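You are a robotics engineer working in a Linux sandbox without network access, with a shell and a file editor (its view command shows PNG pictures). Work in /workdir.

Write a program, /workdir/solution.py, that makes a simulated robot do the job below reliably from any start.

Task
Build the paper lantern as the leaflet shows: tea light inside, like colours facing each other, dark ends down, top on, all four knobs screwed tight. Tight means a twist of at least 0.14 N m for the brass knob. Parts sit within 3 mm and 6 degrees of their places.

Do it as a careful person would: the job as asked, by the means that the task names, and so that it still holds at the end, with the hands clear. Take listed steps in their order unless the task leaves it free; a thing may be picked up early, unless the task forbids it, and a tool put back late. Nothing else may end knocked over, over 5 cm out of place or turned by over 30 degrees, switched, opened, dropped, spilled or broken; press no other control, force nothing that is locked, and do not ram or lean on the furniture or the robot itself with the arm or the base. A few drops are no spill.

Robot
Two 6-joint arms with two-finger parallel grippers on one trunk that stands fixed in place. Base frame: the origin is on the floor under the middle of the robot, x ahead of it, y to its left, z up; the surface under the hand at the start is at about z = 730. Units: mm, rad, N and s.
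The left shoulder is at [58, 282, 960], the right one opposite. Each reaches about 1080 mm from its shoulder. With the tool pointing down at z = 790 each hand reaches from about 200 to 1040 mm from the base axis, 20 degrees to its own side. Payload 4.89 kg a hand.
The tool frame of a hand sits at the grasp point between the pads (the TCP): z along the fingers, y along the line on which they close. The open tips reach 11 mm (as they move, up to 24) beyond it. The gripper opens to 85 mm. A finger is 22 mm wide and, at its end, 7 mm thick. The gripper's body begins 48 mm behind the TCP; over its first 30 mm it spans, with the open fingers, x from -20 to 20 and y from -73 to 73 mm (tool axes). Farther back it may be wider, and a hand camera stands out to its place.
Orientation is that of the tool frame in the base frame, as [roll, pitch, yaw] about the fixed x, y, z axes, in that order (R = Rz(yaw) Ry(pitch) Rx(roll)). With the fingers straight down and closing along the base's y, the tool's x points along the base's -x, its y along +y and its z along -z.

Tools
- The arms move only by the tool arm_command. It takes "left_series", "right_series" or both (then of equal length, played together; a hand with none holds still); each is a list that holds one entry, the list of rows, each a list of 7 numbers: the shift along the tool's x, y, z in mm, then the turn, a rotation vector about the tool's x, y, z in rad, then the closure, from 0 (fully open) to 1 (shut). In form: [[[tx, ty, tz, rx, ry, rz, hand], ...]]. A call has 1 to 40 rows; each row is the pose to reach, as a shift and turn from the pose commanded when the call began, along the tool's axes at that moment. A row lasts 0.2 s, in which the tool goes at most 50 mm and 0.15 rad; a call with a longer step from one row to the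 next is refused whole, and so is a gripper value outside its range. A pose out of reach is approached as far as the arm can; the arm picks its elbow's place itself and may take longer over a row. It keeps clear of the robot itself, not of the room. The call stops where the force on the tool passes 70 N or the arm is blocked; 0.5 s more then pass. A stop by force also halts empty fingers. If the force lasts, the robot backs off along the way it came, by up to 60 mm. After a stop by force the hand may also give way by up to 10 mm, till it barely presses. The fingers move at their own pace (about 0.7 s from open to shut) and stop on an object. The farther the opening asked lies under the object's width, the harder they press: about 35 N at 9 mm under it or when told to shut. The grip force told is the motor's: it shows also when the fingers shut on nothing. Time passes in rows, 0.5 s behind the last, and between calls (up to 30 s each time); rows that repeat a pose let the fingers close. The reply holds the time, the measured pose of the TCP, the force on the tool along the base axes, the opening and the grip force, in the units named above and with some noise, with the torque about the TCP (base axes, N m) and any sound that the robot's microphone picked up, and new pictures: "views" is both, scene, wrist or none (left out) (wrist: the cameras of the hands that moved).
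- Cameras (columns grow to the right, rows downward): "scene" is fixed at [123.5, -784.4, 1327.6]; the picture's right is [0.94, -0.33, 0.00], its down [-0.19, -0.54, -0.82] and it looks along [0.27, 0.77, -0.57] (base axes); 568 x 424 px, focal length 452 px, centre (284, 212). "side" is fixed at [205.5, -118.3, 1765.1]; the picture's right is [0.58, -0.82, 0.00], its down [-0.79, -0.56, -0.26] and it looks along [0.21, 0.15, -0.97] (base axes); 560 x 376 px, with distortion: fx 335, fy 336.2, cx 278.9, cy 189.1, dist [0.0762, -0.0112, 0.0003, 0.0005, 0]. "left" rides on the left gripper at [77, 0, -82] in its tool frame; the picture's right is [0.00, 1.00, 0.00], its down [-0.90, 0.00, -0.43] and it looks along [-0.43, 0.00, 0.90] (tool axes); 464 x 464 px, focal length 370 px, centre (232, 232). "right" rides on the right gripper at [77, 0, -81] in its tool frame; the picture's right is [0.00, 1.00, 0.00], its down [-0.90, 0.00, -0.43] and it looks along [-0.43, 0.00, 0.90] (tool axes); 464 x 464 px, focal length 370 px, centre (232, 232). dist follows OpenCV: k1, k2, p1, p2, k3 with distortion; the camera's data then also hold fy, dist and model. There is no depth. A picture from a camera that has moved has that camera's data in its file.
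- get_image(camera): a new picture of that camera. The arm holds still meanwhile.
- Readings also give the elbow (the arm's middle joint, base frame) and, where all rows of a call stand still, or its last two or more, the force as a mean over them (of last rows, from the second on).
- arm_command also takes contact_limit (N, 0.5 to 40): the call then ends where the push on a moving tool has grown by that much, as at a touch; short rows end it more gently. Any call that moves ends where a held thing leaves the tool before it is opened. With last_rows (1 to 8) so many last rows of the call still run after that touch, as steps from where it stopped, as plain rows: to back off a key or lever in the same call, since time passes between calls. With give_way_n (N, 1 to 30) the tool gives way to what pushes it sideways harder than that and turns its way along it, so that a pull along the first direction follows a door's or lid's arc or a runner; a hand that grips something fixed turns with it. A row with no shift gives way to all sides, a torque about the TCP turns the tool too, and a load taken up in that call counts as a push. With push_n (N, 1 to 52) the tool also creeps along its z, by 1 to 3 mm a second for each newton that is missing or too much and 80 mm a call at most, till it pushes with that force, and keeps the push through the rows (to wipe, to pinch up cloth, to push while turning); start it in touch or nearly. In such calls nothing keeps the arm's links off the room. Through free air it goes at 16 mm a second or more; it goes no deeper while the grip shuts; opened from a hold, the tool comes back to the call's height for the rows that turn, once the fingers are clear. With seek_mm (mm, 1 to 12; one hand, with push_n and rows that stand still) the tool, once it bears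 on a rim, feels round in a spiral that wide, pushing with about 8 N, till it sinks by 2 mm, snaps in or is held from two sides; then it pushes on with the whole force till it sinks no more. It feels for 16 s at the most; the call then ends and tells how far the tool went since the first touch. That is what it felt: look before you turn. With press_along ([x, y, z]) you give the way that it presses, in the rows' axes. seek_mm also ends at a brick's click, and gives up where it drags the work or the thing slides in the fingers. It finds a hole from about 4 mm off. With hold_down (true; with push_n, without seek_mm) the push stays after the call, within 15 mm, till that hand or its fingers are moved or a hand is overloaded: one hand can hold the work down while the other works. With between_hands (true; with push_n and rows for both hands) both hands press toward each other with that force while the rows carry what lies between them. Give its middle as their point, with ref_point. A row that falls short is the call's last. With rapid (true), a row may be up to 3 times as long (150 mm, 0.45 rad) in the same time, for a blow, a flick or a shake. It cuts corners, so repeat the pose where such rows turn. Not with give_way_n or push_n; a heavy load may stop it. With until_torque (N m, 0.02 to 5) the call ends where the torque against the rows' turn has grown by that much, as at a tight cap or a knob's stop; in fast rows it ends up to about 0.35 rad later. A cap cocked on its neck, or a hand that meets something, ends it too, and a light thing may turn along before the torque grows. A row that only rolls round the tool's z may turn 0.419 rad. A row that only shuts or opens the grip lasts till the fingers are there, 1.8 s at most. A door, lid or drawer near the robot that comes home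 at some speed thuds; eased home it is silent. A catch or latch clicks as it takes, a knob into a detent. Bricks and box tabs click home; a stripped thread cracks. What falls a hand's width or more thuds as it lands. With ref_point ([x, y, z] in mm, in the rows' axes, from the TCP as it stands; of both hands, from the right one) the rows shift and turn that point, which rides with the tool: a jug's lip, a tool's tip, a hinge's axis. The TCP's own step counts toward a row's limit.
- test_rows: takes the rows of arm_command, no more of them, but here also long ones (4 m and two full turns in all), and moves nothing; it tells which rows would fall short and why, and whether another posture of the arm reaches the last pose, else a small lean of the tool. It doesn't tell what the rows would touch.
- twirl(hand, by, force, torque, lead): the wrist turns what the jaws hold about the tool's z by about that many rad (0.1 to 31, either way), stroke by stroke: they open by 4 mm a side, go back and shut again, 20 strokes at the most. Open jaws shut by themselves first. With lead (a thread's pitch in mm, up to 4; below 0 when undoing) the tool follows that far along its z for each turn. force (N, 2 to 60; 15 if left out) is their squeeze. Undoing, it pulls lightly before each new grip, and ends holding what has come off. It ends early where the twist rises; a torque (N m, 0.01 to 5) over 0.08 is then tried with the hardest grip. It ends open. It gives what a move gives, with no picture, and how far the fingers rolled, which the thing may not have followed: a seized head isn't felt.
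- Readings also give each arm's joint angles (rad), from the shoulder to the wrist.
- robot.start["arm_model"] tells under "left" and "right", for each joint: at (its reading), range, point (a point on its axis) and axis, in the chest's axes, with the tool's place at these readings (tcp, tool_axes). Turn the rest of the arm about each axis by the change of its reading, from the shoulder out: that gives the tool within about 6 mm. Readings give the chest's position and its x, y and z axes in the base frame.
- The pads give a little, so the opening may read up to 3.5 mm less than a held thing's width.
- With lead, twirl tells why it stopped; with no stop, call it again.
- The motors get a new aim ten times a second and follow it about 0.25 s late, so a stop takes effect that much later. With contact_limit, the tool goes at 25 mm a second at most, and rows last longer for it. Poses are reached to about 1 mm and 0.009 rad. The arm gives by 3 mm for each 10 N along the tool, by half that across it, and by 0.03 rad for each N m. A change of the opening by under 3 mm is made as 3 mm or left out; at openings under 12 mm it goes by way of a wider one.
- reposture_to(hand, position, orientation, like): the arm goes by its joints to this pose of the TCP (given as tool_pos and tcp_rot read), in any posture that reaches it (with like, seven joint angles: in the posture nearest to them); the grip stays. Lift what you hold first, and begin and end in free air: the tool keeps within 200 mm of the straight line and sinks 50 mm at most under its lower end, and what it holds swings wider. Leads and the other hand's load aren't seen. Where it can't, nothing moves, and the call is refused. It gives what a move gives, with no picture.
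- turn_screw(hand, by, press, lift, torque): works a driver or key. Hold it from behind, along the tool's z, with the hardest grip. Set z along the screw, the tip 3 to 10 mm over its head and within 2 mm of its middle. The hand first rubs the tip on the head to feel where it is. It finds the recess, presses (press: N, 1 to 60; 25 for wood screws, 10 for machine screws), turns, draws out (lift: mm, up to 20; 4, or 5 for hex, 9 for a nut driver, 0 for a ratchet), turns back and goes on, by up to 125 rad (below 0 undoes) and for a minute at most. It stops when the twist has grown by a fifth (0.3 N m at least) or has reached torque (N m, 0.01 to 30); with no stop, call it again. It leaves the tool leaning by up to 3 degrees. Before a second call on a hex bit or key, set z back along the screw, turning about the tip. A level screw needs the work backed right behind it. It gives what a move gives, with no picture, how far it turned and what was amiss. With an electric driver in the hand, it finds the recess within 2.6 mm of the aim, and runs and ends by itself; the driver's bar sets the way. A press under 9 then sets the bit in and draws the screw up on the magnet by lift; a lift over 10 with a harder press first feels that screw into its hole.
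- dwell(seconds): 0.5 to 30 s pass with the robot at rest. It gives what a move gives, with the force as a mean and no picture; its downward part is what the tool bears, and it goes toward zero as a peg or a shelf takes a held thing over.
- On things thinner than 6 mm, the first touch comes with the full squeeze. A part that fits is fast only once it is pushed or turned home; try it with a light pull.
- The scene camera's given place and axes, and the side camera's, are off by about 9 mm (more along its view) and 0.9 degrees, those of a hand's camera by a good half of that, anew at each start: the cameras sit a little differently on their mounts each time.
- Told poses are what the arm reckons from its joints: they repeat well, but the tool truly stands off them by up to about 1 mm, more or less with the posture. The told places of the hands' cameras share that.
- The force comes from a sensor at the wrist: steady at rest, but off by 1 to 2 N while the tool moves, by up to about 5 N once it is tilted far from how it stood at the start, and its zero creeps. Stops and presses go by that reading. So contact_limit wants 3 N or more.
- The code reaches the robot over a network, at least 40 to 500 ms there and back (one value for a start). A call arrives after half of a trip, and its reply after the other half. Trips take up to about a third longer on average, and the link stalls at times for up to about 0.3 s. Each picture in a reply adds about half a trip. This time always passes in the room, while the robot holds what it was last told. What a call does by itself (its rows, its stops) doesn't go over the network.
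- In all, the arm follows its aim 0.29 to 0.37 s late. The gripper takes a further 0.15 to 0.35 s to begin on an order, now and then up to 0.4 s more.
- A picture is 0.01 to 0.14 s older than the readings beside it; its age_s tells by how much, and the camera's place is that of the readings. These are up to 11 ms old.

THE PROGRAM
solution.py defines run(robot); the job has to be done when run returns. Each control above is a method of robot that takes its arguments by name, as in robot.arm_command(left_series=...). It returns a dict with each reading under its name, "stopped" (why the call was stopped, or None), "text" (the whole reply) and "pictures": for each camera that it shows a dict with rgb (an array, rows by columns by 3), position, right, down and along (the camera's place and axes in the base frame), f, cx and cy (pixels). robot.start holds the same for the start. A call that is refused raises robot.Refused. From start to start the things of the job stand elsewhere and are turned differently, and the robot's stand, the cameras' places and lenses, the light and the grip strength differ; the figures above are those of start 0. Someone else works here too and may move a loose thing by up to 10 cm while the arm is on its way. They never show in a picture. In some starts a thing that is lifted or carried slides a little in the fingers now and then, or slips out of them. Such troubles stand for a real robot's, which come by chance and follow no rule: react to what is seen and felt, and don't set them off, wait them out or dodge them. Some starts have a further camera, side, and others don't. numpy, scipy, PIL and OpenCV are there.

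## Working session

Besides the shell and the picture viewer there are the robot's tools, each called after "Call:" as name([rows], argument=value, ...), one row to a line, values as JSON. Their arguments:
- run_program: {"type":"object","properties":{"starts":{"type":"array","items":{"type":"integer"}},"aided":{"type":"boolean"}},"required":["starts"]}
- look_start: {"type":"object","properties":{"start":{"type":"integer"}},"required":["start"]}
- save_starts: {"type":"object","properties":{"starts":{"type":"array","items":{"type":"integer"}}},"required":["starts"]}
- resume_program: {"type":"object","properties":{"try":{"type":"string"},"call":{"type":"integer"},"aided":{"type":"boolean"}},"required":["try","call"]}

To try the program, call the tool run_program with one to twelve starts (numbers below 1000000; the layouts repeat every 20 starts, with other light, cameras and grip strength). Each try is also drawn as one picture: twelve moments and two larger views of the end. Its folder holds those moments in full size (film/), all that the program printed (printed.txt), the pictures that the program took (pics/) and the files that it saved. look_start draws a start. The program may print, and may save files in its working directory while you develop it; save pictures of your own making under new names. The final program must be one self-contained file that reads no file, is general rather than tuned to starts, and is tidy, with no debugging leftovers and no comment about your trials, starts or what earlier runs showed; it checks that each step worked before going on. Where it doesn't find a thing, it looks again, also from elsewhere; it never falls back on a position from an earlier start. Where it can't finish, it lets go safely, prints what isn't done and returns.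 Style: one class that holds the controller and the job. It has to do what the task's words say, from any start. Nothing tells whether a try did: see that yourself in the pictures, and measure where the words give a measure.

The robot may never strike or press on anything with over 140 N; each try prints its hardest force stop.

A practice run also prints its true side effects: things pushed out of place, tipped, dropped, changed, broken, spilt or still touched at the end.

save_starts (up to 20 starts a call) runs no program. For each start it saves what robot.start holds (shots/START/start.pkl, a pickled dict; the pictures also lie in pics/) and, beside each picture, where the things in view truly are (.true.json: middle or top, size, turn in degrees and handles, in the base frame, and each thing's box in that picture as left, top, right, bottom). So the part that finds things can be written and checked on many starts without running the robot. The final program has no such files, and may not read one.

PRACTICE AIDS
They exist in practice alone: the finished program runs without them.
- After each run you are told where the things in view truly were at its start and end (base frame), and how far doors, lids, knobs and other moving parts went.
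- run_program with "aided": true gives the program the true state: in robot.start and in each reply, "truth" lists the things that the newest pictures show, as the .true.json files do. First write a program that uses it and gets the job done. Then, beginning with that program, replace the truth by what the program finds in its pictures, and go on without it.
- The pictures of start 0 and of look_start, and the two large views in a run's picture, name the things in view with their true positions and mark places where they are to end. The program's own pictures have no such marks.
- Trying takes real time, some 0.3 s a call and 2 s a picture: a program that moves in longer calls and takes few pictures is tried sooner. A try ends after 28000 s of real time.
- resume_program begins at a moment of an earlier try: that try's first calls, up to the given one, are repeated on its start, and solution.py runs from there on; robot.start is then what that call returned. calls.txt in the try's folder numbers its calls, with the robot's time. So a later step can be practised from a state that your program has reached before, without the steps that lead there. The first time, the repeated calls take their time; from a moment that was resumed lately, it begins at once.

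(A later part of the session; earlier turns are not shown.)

View /workdir/v/a.png

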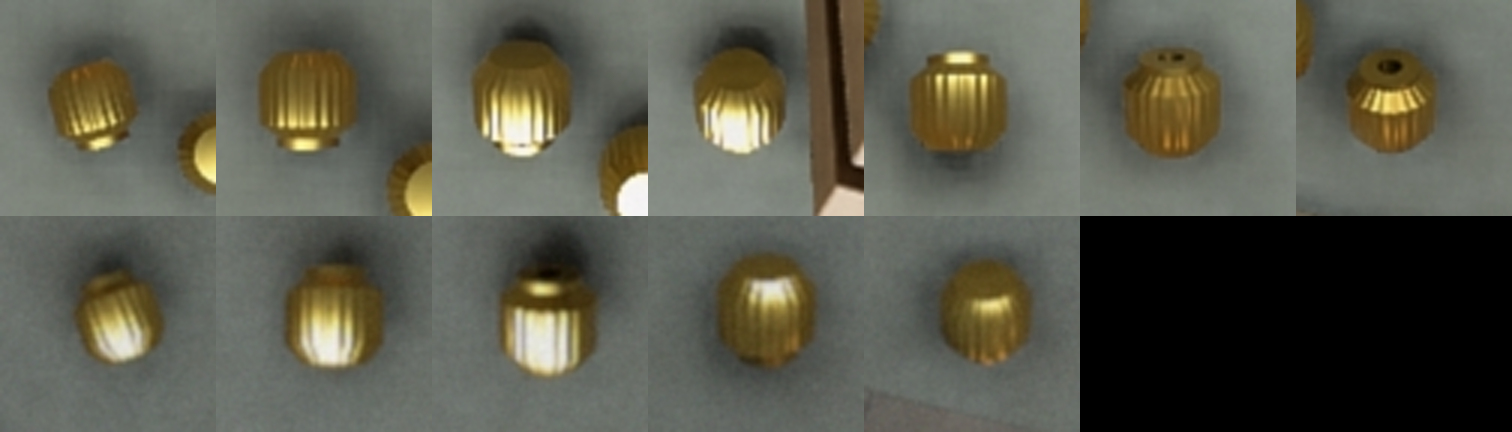

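```bash
cd /workdir && ls && wc -l src/*.py *.py && cat src/a_head.py src/b_geom.py src/c_parts.py
```

```text
dev.py
devtail.py
ex1.py
ex10.py
ex2.py
ex3.py
ex4.py
ex5.py
ex6.py
ex6base.py
ex7.py
ex8.py
ex9.py
fix6.pkl
g1.py
g10.py
g11.py
g12.py
g2.py
g3.py
g4.py
g5.py
g6.py
g7.py
g8.py
g9.py
lib.py
mont.py
old1
pics
runs
shots
solution.py
src
start0
v
    13 src/a_head.py
   128 src/b_geom.py
   130 src/c_parts.py
   255 src/d_vision.py
    33 src/e_things.py
    62 src/f_ctl.py
    43 dev.py
    10 devtail.py
    23 ex1.py
    19 ex10.py
    53 ex2.py
    34 ex3.py
    22 ex4.py
   110 ex5.py
   138 ex6.py
   108 ex6base.py
    23 ex7.py
    12 ex8.py
    19 ex9.py
    63 g1.py
    14 g10.py
    24 g11.py
    22 g12.py
    24 g2.py
    16 g3.py
    21 g4.py
    15 g5.py
     6 g6.py
    16 g7.py
     6 g8.py
    36 g9.py
    40 lib.py
    12 mont.py
   758 solution.py
  2308 total
"""Builds the paper lantern: tea light, posts, panels, top and knobs, in the leaflet's order.

Units are mm, rad and N. Poses are 4x4 matrices. Parts are found by fitting their edges in the
pictures of the hand cameras, whose mounts are calibrated at the start of each run.
"""
from types import SimpleNamespace as Record

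import cv2
import numpy as np
from scipy import fft
from scipy.optimize import least_squares
from scipy.spatial.transform import Rotation


# ---------------------------------------------------------------------------------------- poses

def pose(position=(0, 0, 0), turn=(0, 0, 0)):
    """Pose from a position and a rotation vector."""
    result = np.eye(4)
    result[:3, :3] = cv2.Rodrigues(np.array(turn, float))[0]
    result[:3, 3] = position
    return result


def shift(x=0.0, y=0.0, z=0.0):
    return pose((x, y, z))


def spin(x=0.0, y=0.0, z=0.0):
    return pose(turn=(x, y, z))


def upright(x, y, z, yaw=0.0):
    return pose((x, y, z), (0, 0, yaw))


def inverse(frame):
    result = np.eye(4)
    result[:3, :3] = frame[:3, :3].T
    result[:3, 3] = -frame[:3, :3].T @ frame[:3, 3]
    return result


def apply(frame, points):
    return np.asarray(points, float) @ frame[:3, :3].T + frame[:3, 3]


def turn_of(frame):
    return Rotation.from_matrix(frame[:3, :3]).as_rotvec()


def yaw_of(frame):
    return np.arctan2(frame[1, 0], frame[0, 0])


def wrap(angle, period=2 * np.pi):
    return (angle + period / 2) % period - period / 2


def length(vector):
    return np.linalg.norm(vector, axis=-1)


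def unit(vector):
    return vector / (length(vector)[..., None] + 1e-12)


# --------------------------------------------------------------------------------- edge models

def path(corners, step=3.0, trim=1.0):
    """Points along a polyline, as rows of position and direction."""
    corners = np.array(corners, float)
    rows = []
    for a, b in zip(corners[:-1], corners[1:]):
        span = length(b - a)
        count = max(1, round((span - 2 * trim) / step))
        along = trim + (np.arange(count) + 0.5) * (span - 2 * trim) / count
        way = (b - a) / span
        rows.append(np.hstack([a + along[:, None] * way, np.tile(way, (count, 1))]))
    return np.vstack(rows)


def rectangle(half_x, half_y, z, at=(0, 0), **spacing):
    signs = [(1, 1), (-1, 1), (-1, -1), (1, -1), (1, 1)]
    return path([(at[0] + i * half_x, at[1] + j * half_y, z) for i, j in signs], **spacing)


def circle(radius, z, at=(0, 0), count=16):
    angle = np.arange(count) * 2 * np.pi / count
    cos, sin = np.cos(angle), np.sin(angle)
    return np.column_stack([at[0] + radius * cos, at[1] + radius * sin, z + 0 * cos, -sin, cos, 0 * cos])


def lathe(profile, at=(0, 0)):
    """Surface points of a convex turned shape, from its (radius, height) profile."""
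    return np.vstack([circle(radius, z, at, 36)[:, :3] for radius, z in profile])


def block(half_x, half_y, low, high, at=(0, 0)):
    return np.array([[at[0] - half_x, at[1] - half_y, low], [at[0] + half_x, at[1] + half_y, high]], float)


def model(edges=(), hulls=(), blocks=(), marks=None, period=np.pi / 2, **handling):
    """A shape: its sharp edges, convex pieces seen by their outline, blocks that fill it, the level
    edges by which it is searched for, and the turn after which it looks the same (0 if round)."""
    edges = np.vstack([np.zeros((0, 6)), *edges])
    return Record(edges=edges, hulls=list(hulls), solids=[(np.eye(4), np.array(blocks))], period=period,
                  marks=edges if marks is None else np.vstack(marks), **handling)


def solids_of(part, frame):
    return [(frame @ place, blocks) for place, blocks in part.solids]


def assembly(pieces):
    """One shape from several, each given with its pose in the whole."""
    def carried(lines, place):
        return np.hstack([apply(place, lines[:, :3]), lines[:, 3:] @ place[:3, :3].T])

    whole = model([carried(part.edges, place) for part, place in pieces],
                  [apply(place, hull) for part, place in pieces for hull in part.hulls],
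                  marks=[carried(part.marks, place) for part, place in pieces])
    whole.solids = [solid for part, place in pieces for solid in solids_of(part, place)]
    return whole


def skin(solids, step):
    """Points all over the solids, about step apart."""
    points = []
    for frame, blocks in solids:
        for low, high in blocks:
            ranges = [np.linspace(a, b, int(np.ceil((b - a) / step)) + 1) for a, b in zip(low, high)]
            grid = np.stack(np.meshgrid(*ranges), -1).reshape(-1, 3)
            points.append(apply(frame, grid[np.any((grid == low) | (grid == high), axis=1)]))
    return np.vstack(points)


def gap(frame, blocks, points):
    """The least distance from the points to the blocks."""
    local = apply(inverse(frame), points)[:, None]
    return length(np.maximum(np.maximum(blocks[:, 0] - local, local - blocks[:, 1]), 0)).min(initial=np.inf)


# --------------------------------------------------------------------------------------- parts
# A part's frame has its origin in the middle of its foot and z up. A part that is handled also has:
# width (between the fingers, along its y), grip (the TCP's height over its foot), waist (the
# height at which it is taken when it has to be turned up) and height.

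TABLE_HEIGHT = 730.0
CORNERS = [(50, 50), (50, -50), (-50, 50), (-50, -50)]
BASE_HEIGHT, SOCKET_FLOOR, ROD_HEIGHT = 22.0, 17.0, 144.5
POST_HEIGHT, PANEL_HEIGHT, PLATE_HEIGHT, HANDLE_HEIGHT = 110.0, 104.0, 8.0, 46.0
LIGHT_HEIGHT, KNOB_HEIGHT, BOARD_HEIGHT, RACK_HEIGHT = 17.0, 21.5, 8.0, 36.0
WALL_HEIGHT = SOCKET_FLOOR + POST_HEIGHT
RACK_SLOTS = [(0, y, BOARD_HEIGHT) for y in (-67.5, -22.5, 22.5, 67.5)]
THREAD_PITCH = 0.8


def base_model():
    face = [rectangle(68, 68, BASE_HEIGHT, trim=3), circle(20, BASE_HEIGHT, count=32),
            *(rectangle(9.8, 9.8, BASE_HEIGHT, at, step=4, trim=1.5) for at in CORNERS)]
    rod = [(2.3, BASE_HEIGHT), (2.3, ROD_HEIGHT - 15), (2.5, ROD_HEIGHT - 1.3), (1.2, ROD_HEIGHT)]
    blocks = [block(68, 68, 0, SOCKET_FLOOR), *(block(1.5, 1.5, SOCKET_FLOOR, ROD_HEIGHT - 1, at) for at in CORNERS)]
    return model(face, [lathe(rod, at) for at in CORNERS], blocks, name="base")


def light_model():
    return model([circle(19, LIGHT_HEIGHT, count=48)], blocks=[block(13, 13, 0, LIGHT_HEIGHT), block(3, 3, 0, 35)],
                 period=0, name="tea light", width=38.0, grip=30.0, waist=9.0, height=36.0)


def post_model():
    quarter = [(8.8, 1.75), (8.8, 8.8), (1.75, 8.8), (1.75, 4.9), (-1.75, 4.9)]
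    ring = np.vstack([apply(spin(z=k * np.pi / 2), [(x, y, 0) for x, y in quarter]) for k in range(4)])
    ring = np.vstack([ring, ring[:1]])
    head = [path(ring + (0, 0, POST_HEIGHT), 1.5, 0.7), circle(3.25, POST_HEIGHT)]
    sides = [path([(x, y, 0), (x, y, POST_HEIGHT)], 6, 2) for x, y, _ in ring[:-1] if max(abs(x), abs(y)) > 8]
    blocks = [block(4.9, 4.9, 0, POST_HEIGHT),
              *(block(3.52, 3.52, 0, POST_HEIGHT, 0.1055 * np.array(at)) for at in CORNERS)]
    return model([*head, *sides, path(ring, 1.5, 0.7)], blocks=blocks, marks=head,
                 name="post", width=17.6, grip=POST_HEIGHT, waist=90.0, height=POST_HEIGHT)


def panel_model():
    head = [path([(-44, y, PANEL_HEIGHT), (44, y, PANEL_HEIGHT)], 2.5) for y in (-1.15, 1.15)]
    rest = [path([(-44, y, PANEL_HEIGHT), (-44, y, 0), (44, y, 0), (44, y, PANEL_HEIGHT)], 4) for y in (-1.15, 1.15)]
    ends = [path([(x, -1, z), (x, 1, z)], 0.3, 0.4) for x in (-44, 44) for z in (0, PANEL_HEIGHT)]
    return model([*head, *rest, *ends], blocks=[block(44, 1.15, 0, PANEL_HEIGHT)], marks=head, period=np.pi,
                 name="panel", width=2.3, grip=PANEL_HEIGHT - 4, height=PANEL_HEIGHT)


def top_model():
    face = [rectangle(68, 68, PLATE_HEIGHT, trim=3), rectangle(36, 36, PLATE_HEIGHT, trim=3),
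            *(circle(3.05, PLATE_HEIGHT, at) for at in CORNERS)]
    ring = circle(1, 0, count=24)[:, :2]
    bar = [(x, y, HANDLE_HEIGHT - 7 + z) for x in (-49, 49) for y, z in 4.6 * np.sign(ring.round(6)) + 2.4 * ring]
    blocks = [block(51, 6, HANDLE_HEIGHT - 13, HANDLE_HEIGHT - 1),
              *(block(7, 7, PLATE_HEIGHT, HANDLE_HEIGHT - 13, (x, 0)) for x in (-43, 43)),
              *(block(16, 68, 0, PLATE_HEIGHT, (x, 0)) for x in (-52, 52)),
              *(block(68, 16, 0, PLATE_HEIGHT, (0, y)) for y in (-52, 52))]
    return model(face, [np.array(bar)], blocks, [*face, rectangle(51, 7, HANDLE_HEIGHT - 4, trim=3)], np.pi,
                 name="top", width=14.0, grip=HANDLE_HEIGHT + 2, height=HANDLE_HEIGHT)


def knob_model():
    collar, body = lathe([(7, 0), (7, 3.2)]), lathe([(7.6, 3), (10.6, 6), (10.6, 15.5), (6.9, KNOB_HEIGHT)])
    return model([circle(6.8, KNOB_HEIGHT, count=20), circle(6.8, 0, count=20)], [collar, body],
                 [block(7.2, 7.2, 4, 17), block(4.8, 4.8, 0, KNOB_HEIGHT)], period=0,
                 name="knob", width=21.0, grip=28.0, waist=11.0, height=KNOB_HEIGHT)


def holder_model():
    pegs = [block(2, 2, 0, top, (x, y)) for x in (-75, -25, 25, 75) for y, top in ((62, 38), (-65, 14))]
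    hulls = [lathe([(1.8, BOARD_HEIGHT), (1.8, 38)], (x, 62)) for x in (-75, -25, 25, 75)]
    return model([rectangle(99.6, 94.8, BOARD_HEIGHT, trim=3)], hulls, [block(99.6, 94.8, 0, BOARD_HEIGHT), *pegs],
                 period=np.pi, name="post holder")


def rack_model():
    faces = [rectangle(64.8, 95, BOARD_HEIGHT, trim=3), rectangle(55, 85, RACK_HEIGHT, trim=3)]
    return model(faces, blocks=[block(64.8, 95, 0, BOARD_HEIGHT), block(55, 85, 0, RACK_HEIGHT)],
                 period=np.pi, name="panel rack")


BASE, LIGHT, POST, PANEL, TOP = base_model(), light_model(), post_model(), panel_model(), top_model()
KNOB, HOLDER, RACK = knob_model(), holder_model(), rack_model()


# ------------------------------------------------------------------------------------ the hand

HANDS = ("left", "right")
FULL_OPENING = 85.0
FINGER_HALF_WIDTH = 11.0
CAMERA_PLACE = np.array([77.0, 0.0, -82.0])
CAMERA_LEAN = 0.445


def hand_down(x, y, z, yaw=0.0, lean=0.0):
    """A tool pose with the fingers down. At yaw 0 the camera is on the robot's side; a positive
    lean tips the wrist away from the camera's side."""
    return upright(x, y, z, yaw) @ spin(y=np.pi + lean)


def hand_yaw(tool):
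    return np.arctan2(-tool[0, 1], tool[1, 1])


def viewpoint(target, height, yaw=0.0, lean=CAMERA_LEAN):
    """The tool pose at the given height from which the camera has target in the middle of its picture."""
    tool = hand_down(0, 0, height, yaw, lean)
    eye, along = apply(tool, CAMERA_PLACE), tool[:3, :3] @ (-np.sin(CAMERA_LEAN), 0, np.cos(CAMERA_LEAN))
    return shift(*(target - eye - along * (target[2] - eye[2]) / along[2])) @ tool


def tip_depth(opening):
    """How far the finger tips reach beyond the TCP."""
    return np.sqrt(57.0 ** 2 - (opening / 2 - 6.3) ** 2) - 33.0


def finger_blocks(opening):
    tip = tip_depth(opening)
    return np.array([block(half_x, half_y, low, high, (0, side * (opening / 2 + half_y - 0.5)))
                     for side in (-1, 1)
                     for half_x, half_y, low, high in ((12, 4.5, tip - 39, tip + 1), (10, 8, tip - 39, tip - 5),
                                                       (19, 16, -90, tip - 37))])


def hand_blocks(opening):
    """Fingers, body, camera with its bracket, and wrist."""
    return np.array([*finger_blocks(opening), block(20, 65, -105, -48), block(48, 40, -200, -85, (-9, 0)),
                     block(50, 15, -115, -72, (52, 0)), block(70, 70, -330, -200)])
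```

```bash
cd /workdir && cat src/d_vision.py src/e_things.py src/f_ctl.py devtail.py dev.py
```

```text
# -------------------------------------------------------------------------------------- vision

# Brightness and two colour differences; colour counts more, since shadows hardly change it.
OPPONENT = np.array([[0.3, 0.5, 0.2], [1.2, -1.2, 0.0], [0.45, 0.45, -0.9]], np.float32)


def make_shot(picture, tool, opening, mount_fix):
    """A hand camera's picture with its pose and the blocks of the fingers in front of it."""
    told = np.eye(4)
    axes = np.column_stack([picture["right"], picture["down"], picture["along"]])
    told[:3, :3] = Rotation.from_matrix(axes).as_matrix()
    told[:3, 3] = picture["position"]
    rgb = np.asarray(picture["rgb"], np.float32)
    return Record(rgb=rgb, image=cv2.GaussianBlur(rgb @ OPPONENT.T, (0, 0), 0.6), told=told,
                  camera=told @ mount_fix, f=picture["f"], tool=tool,
                  centre=np.array([picture["cx"], picture["cy"]]) - 0.5,
                  screens=[(tool, finger_blocks(opening))])


def project(shot, points):
    local = apply(inverse(shot.camera), points)
    return shot.centre + shot.f * local[..., :2] / np.maximum(local[..., 2:], 1.0)


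def on_plane(shot, pixels, z):
    """Where the rays through these pixels meet the level plane at height z."""
    flat = (np.asarray(pixels, float) - shot.centre) / shot.f
    rays = np.concatenate([flat, np.ones_like(flat[..., :1])], -1) @ shot.camera[:3, :3].T
    eye = shot.camera[:3, 3]
    return eye + rays * (z - eye[2]) / np.minimum(rays[..., 2:], -1e-3)


def sample(image, pixels):
    grid = np.asarray(pixels, np.float32)
    flat = grid.reshape(-1, grid.shape[-2], 2)
    values = cv2.remap(image, flat, None, cv2.INTER_LINEAR, borderMode=cv2.BORDER_REPLICATE)
    return values.reshape(grid.shape[:-1] + image.shape[2:])


def visible(shot, points, screens=(), border=4):
    """Which points lie in the picture with no block between them and the camera."""
    pixels = project(shot, points)
    size = np.array(shot.rgb.shape[1::-1])
    seen = np.all((pixels > border) & (pixels < size - 1 - border), axis=1)
    seen &= apply(inverse(shot.camera), points)[:, 2] > 20
    for frame, blocks in [*shot.screens, *screens]:
        into = inverse(frame)
        eye = apply(into, shot.camera[:3, 3])
        rays = apply(into, points) - eye
        reach = 1 - 0.3 / length(rays)
        rays[np.abs(rays) < 1e-9] = 1e-9
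        a, b = (blocks[:, :1] + 0.1 - eye) / rays, (blocks[:, 1:] - 0.1 - eye) / rays
        enter, leave = np.minimum(a, b).max(2), np.maximum(a, b).min(2)
        seen &= ~np.any((enter < leave) & (enter < reach) & (leave > 0), axis=0)
    return seen


def outline(shot, frame, hull, step=4.0):
    """Points, about step pixels apart, on the outline of a convex shape, in the shape's frame."""
    pixels = project(shot, apply(frame, hull)).astype(np.float32)
    order = cv2.convexHull(pixels, returnPoints=False).ravel()
    order = np.append(order, order[0])
    run = np.concatenate([[0], np.cumsum(length(np.diff(pixels[order], axis=0)))])
    places = np.linspace(0, run[-1], int(np.clip(run[-1] / step, 16, 120)), endpoint=False)
    side = np.clip(np.searchsorted(run, places, "right") - 1, 0, len(order) - 2)
    part = (places - run[side]) / np.maximum(run[side + 1] - run[side], 1e-6)
    a, b = hull[order[side]], hull[order[side + 1]]
    return np.hstack([a + part[:, None] * (b - a), unit(b - a)])


def edges_in_view(shot, part, frame, screens=()):
    """The part's sharp edges and the outline of its convex pieces, where nothing hides them."""
    rims = [outline(shot, frame, hull) for hull in part.hulls]
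    shapes = [project(shot, apply(frame, rim[:, :3])).astype(np.float32) for rim in rims]
    for k, (rim, shape) in enumerate(zip(rims, shapes)):
        others = shapes[:k] + shapes[k + 1:]
        rims[k] = rim[[all(cv2.pointPolygonTest(other, pixel, False) < 0 for other in others)
                       for pixel in shape.tolist()]]
    edges = np.vstack([part.edges, *rims])
    return edges[visible(shot, apply(frame, edges[:, :3]), [*solids_of(part, frame), *screens])]


def match_edges(shot, part, frame, reach, screens=()):
    """For each model edge point in view, the picture edge that lies within reach pixels of it."""
    edges = edges_in_view(shot, part, frame, screens)
    points = apply(frame, edges[:, :3])
    pixels = project(shot, points)
    along = unit(project(shot, points + 0.2 * edges[:, 3:] @ frame[:3, :3].T) - pixels)
    across = along[:, ::-1] * (1, -1)
    if not len(edges):
        return Record(points=points, pixels=pixels, across=across, weight=np.zeros(0), offset=np.zeros(0))
    steps = np.arange(-np.ceil(reach) - 1.5, np.ceil(reach) + 1.6, 0.5)
    line = pixels[:, None] + steps[None, :, None] * across[:, None]
    profile = sum(sample(shot.image, line + k * along[:, None]) for k in (-1.2, 0, 1.2)) / 3
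    slope = length(profile[:, 2:] - profile[:, :-2]) / (profile[:, :, 0].mean(1, keepdims=True) + 25)
    left, middle, right = slope[:, :-2], slope[:, 1:-1], slope[:, 2:]
    places = steps[2:-2] + 0.25 * (right - left) / np.maximum(2 * middle - left - right, 1e-6)
    strength = np.where((middle >= left) & (middle > right), middle, 0)
    best = np.argmax(np.sqrt(strength) * np.exp(-np.minimum(places / reach, 9) ** 2), axis=1)
    rows = np.arange(len(edges))
    weight = np.clip((strength[rows, best] - 0.02) / 0.04, 0, 1)
    offset = np.where(weight > 0, places[rows, best], 0)
    return Record(points=edges[:, :3], pixels=pixels + offset[:, None] * across, across=across,
                  weight=weight, offset=offset)


def misfit(shot, frame, match):
    return np.sum((project(shot, apply(frame, match.points)) - match.pixels) * match.across, axis=1)


def adjust(scene, spread, reach=6.0):
    """Fits parameters to the pictures' edges, by reweighted least squares from coarse to fine.

    scene(values) lists (shot, part, frame, screens); spread is each value's expected size.
    Gives the values, the share of the model's edges that were met, their number and the covariance.
    """
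    spread = np.asarray(spread, float)
    values = np.zeros(len(spread))
    normal = np.eye(len(spread))
    reaches = [r for r in (12.0, 8.0, 5.5, 3.5) if r <= reach * 1.1] + [2.5, 1.8, 1.5]
    for now in reaches:
        matches = [match_edges(*view[:3], now, view[3]) for view in scene(values * spread)]
        weight = np.concatenate([match.weight for match in matches])

        def errors(at):
            return np.concatenate([misfit(view[0], view[2], match)
                                   for view, match in zip(scene(at * spread), matches)])

        error = errors(values)
        slopes = np.column_stack([(errors(values + 1e-3 * way) - error) / 1e-3 for way in np.eye(len(spread))])
        step = np.zeros(len(spread))
        for width in (now, now / 2, now / 3, now / 4):
            trust = weight / (1 + ((error + slopes @ step) / width) ** 2) ** 2
            normal = slopes.T @ (slopes * trust[:, None]) + np.eye(len(spread))
            step = -np.linalg.solve(normal, slopes.T @ (trust * error) + values)
        values += step
    met = np.sum(weight * (np.abs(errors(values)) < 0.9))
    return Record(values=values * spread, support=met / max(len(weight), 1), count=met,
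                  sigma=np.sqrt(np.diag(np.linalg.inv(normal))) * spread)


def fit(shots, part, frame, spread, reach=6.0, screens=(), pivot=0.0):
    """Refines a part's pose. spread says how far it may be off along its own axes, and about them
    at the height pivot."""
    spread = np.asarray(spread, float)
    free = np.flatnonzero(spread)

    def moved(values):
        change = np.zeros(6)
        change[free] = values
        return frame @ shift(z=pivot) @ pose(change[:3], change[3:]) @ shift(z=-pivot)

    result = adjust(lambda values: [(shot, part, moved(values), screens) for shot in shots], spread[free], reach)
    result.frame = moved(result.values)
    return result


def level_grid(middle, half, cell, z):
    """Points of a square level grid, as rows (y) by columns (x) by 3."""
    steps = np.arange(-round(half / cell), round(half / cell) + 1) * cell
    x, y = np.meshgrid(middle[0] + steps, middle[1] + steps)
    return np.stack([x, y, np.full_like(x, z)], -1)


def edge_field(shot, grid):
    """Edge strength (0 to 1) and doubled direction, as complex numbers, of the picture laid on a grid."""
    pixels = project(shot, grid)
    image = cv2.GaussianBlur(sample(shot.image, pixels), (0, 0), 0.6)
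    scale = 8 * (cv2.blur(image[..., 0], (7, 7)) + 25)[..., None]
    slope = cv2.Sobel(image, cv2.CV_32F, 1, 0) / scale + 1j * cv2.Sobel(image, cv2.CV_32F, 0, 1) / scale
    field = (slope ** 2).sum(-1)
    field /= np.abs(field) + 0.035 ** 2
    field *= np.all((pixels > 2) & (pixels < np.array(shot.rgb.shape[1::-1]) - 3), axis=-1)
    return field.astype(np.complex64)


def search(shot, part, z, middle, radius, yaw=0.0, swing=np.pi, count=4):
    """The likeliest level poses of a part at height z, within radius of middle and swing of yaw."""
    size = length(part.marks[:, :2]).max()
    cell = max(length(shot.camera[:3, 3] - (*middle[:2], z + part.marks[:, 2].max())) / shot.f, size / 70, 0.5)
    heights = np.round(part.marks[:, 2] / 2) * 2
    levels = np.unique(heights)
    grid = level_grid(middle, radius + size + 3 * cell, cell, z)
    shape = (fft.next_fast_len(len(grid)),) * 2
    spectra = [fft.fft2(edge_field(shot, grid + (0, 0, level)), shape) for level in levels]
    swing = min(swing, part.period / 2)
    turns = max(1, int(np.ceil(swing * size / cell)))
    best, best_yaw = np.full(grid.shape[:2], -1.0), np.zeros(grid.shape[:2])
    for angle in yaw + (2 * np.arange(turns) + 1 - turns) * swing / turns:
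        turn = spin(z=angle)
        cells = np.round(apply(turn, part.marks[:, :3])[:, :2] / cell).astype(int)
        ways = apply(turn, part.marks[:, 3:])
        normals = -(ways[:, 0] + 1j * ways[:, 1]) ** 2
        total = 0
        for level, spectrum in zip(levels, spectra):
            on = heights == level
            stamp = np.zeros(shape, np.complex64)
            np.add.at(stamp, (cells[on, 1], cells[on, 0]), normals[on])
            total = total + spectrum * fft.fft2(stamp).conj()
        score = fft.ifft2(total).real[:len(grid), :len(grid)] / len(cells)
        best_yaw[score > best] = angle
        best = np.maximum(best, score)
    best[length(grid[..., :2] - middle[:2]) > radius] = -1
    found = []
    while len(found) < count and best.max() > 0.12:
        at = np.unravel_index(best.argmax(), best.shape)
        found.append(Record(frame=upright(*grid[at], best_yaw[at]), score=best[at]))
        best[length(grid - grid[at]) < max(3 * cell, size / 12)] = -1
    return found


def find(shot, part, z, middle, radius, yaw=0.0, swing=np.pi, screens=(), slack=0.0, count=4):
    """Searches for a part that stands level at height z and fits it; the best candidates first.
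    slack lets height and tilt give way, for a camera that isn't calibrated yet."""
    spread = [3, 3, 0.3 + 5 * slack, 0.015 * slack, 0.015 * slack, 0.05 * (part.period > 0)]
    fits = [fit([shot], part, hit.frame, spread, 3.5, screens)
            for hit in search(shot, part, z, middle, radius, yaw, swing, count)]
    return sorted(fits, key=lambda result: -result.count)


def recast(shot, mount_fix):
    return Record(**{**vars(shot), "camera": shot.told @ mount_fix})


def solve_mount(shots, frames):
    """The camera's true place on its mount, from the base's apparent poses in several shots.
    Gives the correction to the told camera pose, the base's pose and each shot's support."""
    relative = [inverse(shot.camera) @ frame for shot, frame in zip(shots, frames)]
    start = upright(*np.median([frame[:3, 3] for frame in frames], axis=0), yaw_of(frames[0]))

    def unpack(values):
        return pose(values[:3], values[3:6]), start @ upright(*values[6:])

    def errors(values):
        fix, base = unpack(values)
        gaps = [inverse(base) @ shot.told @ fix @ seen for shot, seen in zip(shots, relative)]
        return np.concatenate([*(np.append(gap[:3, 3], 150 * turn_of(gap)) for gap in gaps),
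                               values[:3] / 20, values[3:6] * 20])

    rough = least_squares(errors, np.zeros(10), loss="soft_l1", f_scale=0.5).x

    def scene(values):
        fix, base = unpack(rough + values)
        return [(recast(shot, fix), BASE, base, ()) for shot in shots]

    fix, base = unpack(rough + adjust(scene, [3, 3, 3, 0.01, 0.01, 0.01, 3, 3, 3, 0.01], 3.5).values)
    return fix, base, [support(recast(shot, fix), BASE, base) for shot in shots]


def support(shot, part, frame, screens=()):
    """The share of a part's edges in view that the picture shows where they should be."""
    match = match_edges(shot, part, frame, 1.5, screens)
    return np.sum(match.weight * (np.abs(match.offset) < 1.0)) / max(len(match.weight), 1)



def brass_spots(shot, z):
    """Where, at height z, the picture shows patches of brass with the size and shape of a knob."""
    rgb = cv2.GaussianBlur(shot.rgb, (0, 0), 0.8)
    grey = rgb[np.ptp(rgb, axis=2) < 0.25 * rgb.max(axis=2)]
    red, green, blue = np.moveaxis(rgb / unit(np.median(grey, axis=0)), 2, 0)
    light = red + green + blue + 20
    yellow = (np.minimum(red, green) - blue) / light
    rows, columns = np.indices(light.shape)
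    _, _, stats, seeds = cv2.connectedComponentsWithStats((yellow > 0.16).astype(np.uint8))
    spots = []
    for seed, area in zip(seeds[1:], stats[1:, cv2.CC_STAT_AREA]):
        size = KNOB.width * shot.f / apply(inverse(shot.camera), on_plane(shot, seed, z))[2]
        if not 0.08 < area / size ** 2 < 1.6:
            continue
        away = np.hypot(columns - seed[0], rows - seed[1]) / size
        ring = (away > 0.9) & (away < 1.3)
        metal = (yellow > np.median(yellow[ring]) / 2 + 0.1) | (light > 1.45 * np.median(light[ring]))
        metal = cv2.morphologyEx((metal & (away < 1.1)).astype(np.uint8), cv2.MORPH_CLOSE, np.ones((3, 3)))
        contours = cv2.findContours(metal, cv2.RETR_EXTERNAL, cv2.CHAIN_APPROX_SIMPLE)[0]
        if contours:
            middle, sides, _ = cv2.minAreaRect(max(contours, key=lambda c: cv2.pointPolygonTest(c, seed, True)))
            spot = on_plane(shot, middle, z)
            if min(sides) > 0.6 * size and max(sides) < 1.6 * size and all(length(spot - s) > 8 for s in spots):
                spots.append(spot)
    return spots


def knob_rests(middle):
    """A knob with this middle standing, standing on its head, and lying in twelve directions."""
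    turns = [spin(), spin(y=np.pi), *(spin(z=k * np.pi / 6) @ spin(y=1.5) for k in range(12))]
    return [shift(*middle) @ turn @ shift(z=-KNOB.waist) for turn in turns]

class LanternBuilder:
    """The controller of both arms, and the job."""

    def __init__(self, robot):
        self.robot = robot
        self.reply = robot.start
        self.aim = {hand: self.tool(hand) for hand in HANDS}
        self.closure = dict.fromkeys(HANDS, 0.0)
        self.mount_fix = {hand: np.eye(4) for hand in HANDS}
        self.table = 730.0

    # ---------------------------------------------------------------------------------- moving

    def tool(self, hand):
        frame = shift(*self.reply[hand + "_tool_pos"])
        frame[:3, :3] = Rotation.from_euler("xyz", self.reply[hand + "_tcp_rot"]).as_matrix()
        return frame

    def opening(self, hand):
        return self.reply[hand + "_grip_width"]

    def rows(self, hand, goals, step):
        """Rows that lead in straight lines from the commanded pose through the goals."""
        start = last = self.aim[hand]
        frames = []
        for goal in goals:
            change = inverse(last) @ goal
            count = int(np.ceil(max(length(change[:3, 3]) / step, length(turn_of(change)) / 0.14, 1)))
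            frames += [last @ pose(change[:3, 3] * k / count, turn_of(change) * k / count)
                       for k in range(1, count + 1)]
            last = goal
        return frames

    def as_series(self, hand, frames):
        changes = [inverse(self.aim[hand]) @ frame for frame in frames]
        return {hand + "_series": [[[*map(float, change[:3, 3]), *map(float, turn_of(change)), self.closure[hand]]
                                    for change in changes]]}

    def drive(self, hand, *goals, step=45.0, rest=0, **options):
        """Moves the tool through the goals. Tells whether it got to the last one."""
        frames = self.rows(hand, goals, step)
        frames += frames[-1:] * rest
        for first in range(0, len(frames), 40):
            chunk = frames[first:first + 40]
            self.reply = self.robot.arm_command(**self.as_series(hand, chunk), **options)
            miss = inverse(chunk[-1]) @ self.tool(hand)
            if self.reply["stopped"] or "out of reach" in self.reply["text"]:
                self.aim[hand] = self.tool(hand)
                return False
            # The commanded pose isn't told; in free air the measured one scatters around it.
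            share = 0.0 if "contact_limit" in options else 0.25
            self.aim[hand] = chunk[-1] @ pose(share * miss[:3, 3], share * turn_of(miss))
        return True

    def grip(self, hand, opening):
        self.closure[hand] = float(np.clip(1 - opening / FULL_OPENING, 0, 1))
        self.drive(hand, self.aim[hand], rest=2)

    def shoot(self, hand):
        picture = self.robot.get_image(camera=hand)["pictures"][hand]
        return make_shot(picture, self.tool(hand), self.opening(hand), self.mount_fix[hand])

import pickle as _pk
class Dev(LanternBuilder):
    n_shot = 0
    tag = ''
    def shoot(self, hand):
        r = self.robot.get_image(camera=hand); picture = r["pictures"][hand]
        _pk.dump(dict(pic=picture, tool=self.tool(hand), opening=self.opening(hand), fix=self.mount_fix[hand], hand=hand, tag=self.tag, truth=r.get('truth')), open(f's{self.n_shot:03d}.pkl','wb'))
        self.n_shot += 1
        return make_shot(picture, self.tool(hand), self.opening(hand), self.mount_fix[hand])
import pickle, glob, cv2, numpy as np, sys, time
from scipy.spatial.transform import Rotation
def load_src(*names):
    g={}
    exec('\n'.join(open(f).read() for f in sorted(glob.glob('/workdir/src/[a-e]_*.py'))), g)
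    return g
G=load_src(); globals().update({k:v for k,v in G.items() if not k.startswith('__')})
np.set_printoptions(precision=3, suppress=True, linewidth=170)
def tool_of(r,h):
    T=np.eye(4); T[:3,:3]=Rotation.from_euler('xyz',r[h+'_tcp_rot']).as_matrix(); T[:3,3]=r[h+'_tool_pos']; return T
def old_shot(path,h='right',fix=np.eye(4)):
    r,pic=pickle.load(open(path,'rb'))
    return make_shot(pic,tool_of(r,h),r[h+'_grip_width'],fix)
def draw(shot, items, sc=2, crop=None):
    im=cv2.resize(np.clip(shot.rgb,0,255).astype(np.uint8)[:,:,::-1],None,fx=sc,fy=sc,interpolation=cv2.INTER_CUBIC)
    allp=[]
    for it in items:
        part,frame=it[:2]; screens=it[2] if len(it)>2 else ()
        m=match_edges(shot,part,frame,1.5,screens)
        if not len(m.weight): continue
        px=project(shot,apply(frame,m.points)); allp.append(px)
        for p,w,o in zip(px,m.weight,m.offset):
            cv2.circle(im,tuple(int(v) for v in ((p+0.5)*sc-0.5)*16),12,(0,255,0) if w>0.3 and abs(o)<0.9 else (0,0,255),-1,cv2.LINE_AA,4)
    if crop and allp:
        c=(np.vstack(allp).min(0)+np.vstack(allp).max(0))/2*sc
        im=cv2.getRectSubPix(im,(crop,crop),tuple(map(float,np.round(c)+0.5)))
    return im
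def sheet(ims,cols,path='/workdir/v/a.png'):
    H=max(i.shape[0] for i in ims);W=max(i.shape[1] for i in ims)
    ims=[cv2.copyMakeBorder(i,0,H-i.shape[0],0,W-i.shape[1],0) for i in ims]
    while len(ims)%cols: ims.append(ims[0]*0)
    cv2.imwrite(path,np.vstack([np.hstack(ims[i:i+cols]) for i in range(0,len(ims),cols)]))
def ortho(shot,frame,half,res):
    g=np.arange(-half,half,res)+res/2
    P=np.stack([*np.meshgrid(g,-g),np.zeros((len(g),len(g)))],-1)
    return cv2.remap(shot.rgb,project(shot,apply(frame,P)).astype(np.float32),None,cv2.INTER_CUBIC).clip(0,255).astype(np.uint8)[:,:,::-1].copy()
def load_run(d):
    out=[]
    for f in sorted(glob.glob(d+'/s[0-9]*.pkl')):
        k=pickle.load(open(f,'rb')); s=make_shot(k['pic'],k['tool'],k['opening'],k['fix']); s.meta=k; s.name=f; out.append(s)
    return out
def load_shot(f):
    k=pickle.load(open(f,'rb')); s=make_shot(k['pic'],k['tool'],k['opening'],k['fix']); s.meta=k; s.name=f; return s
```

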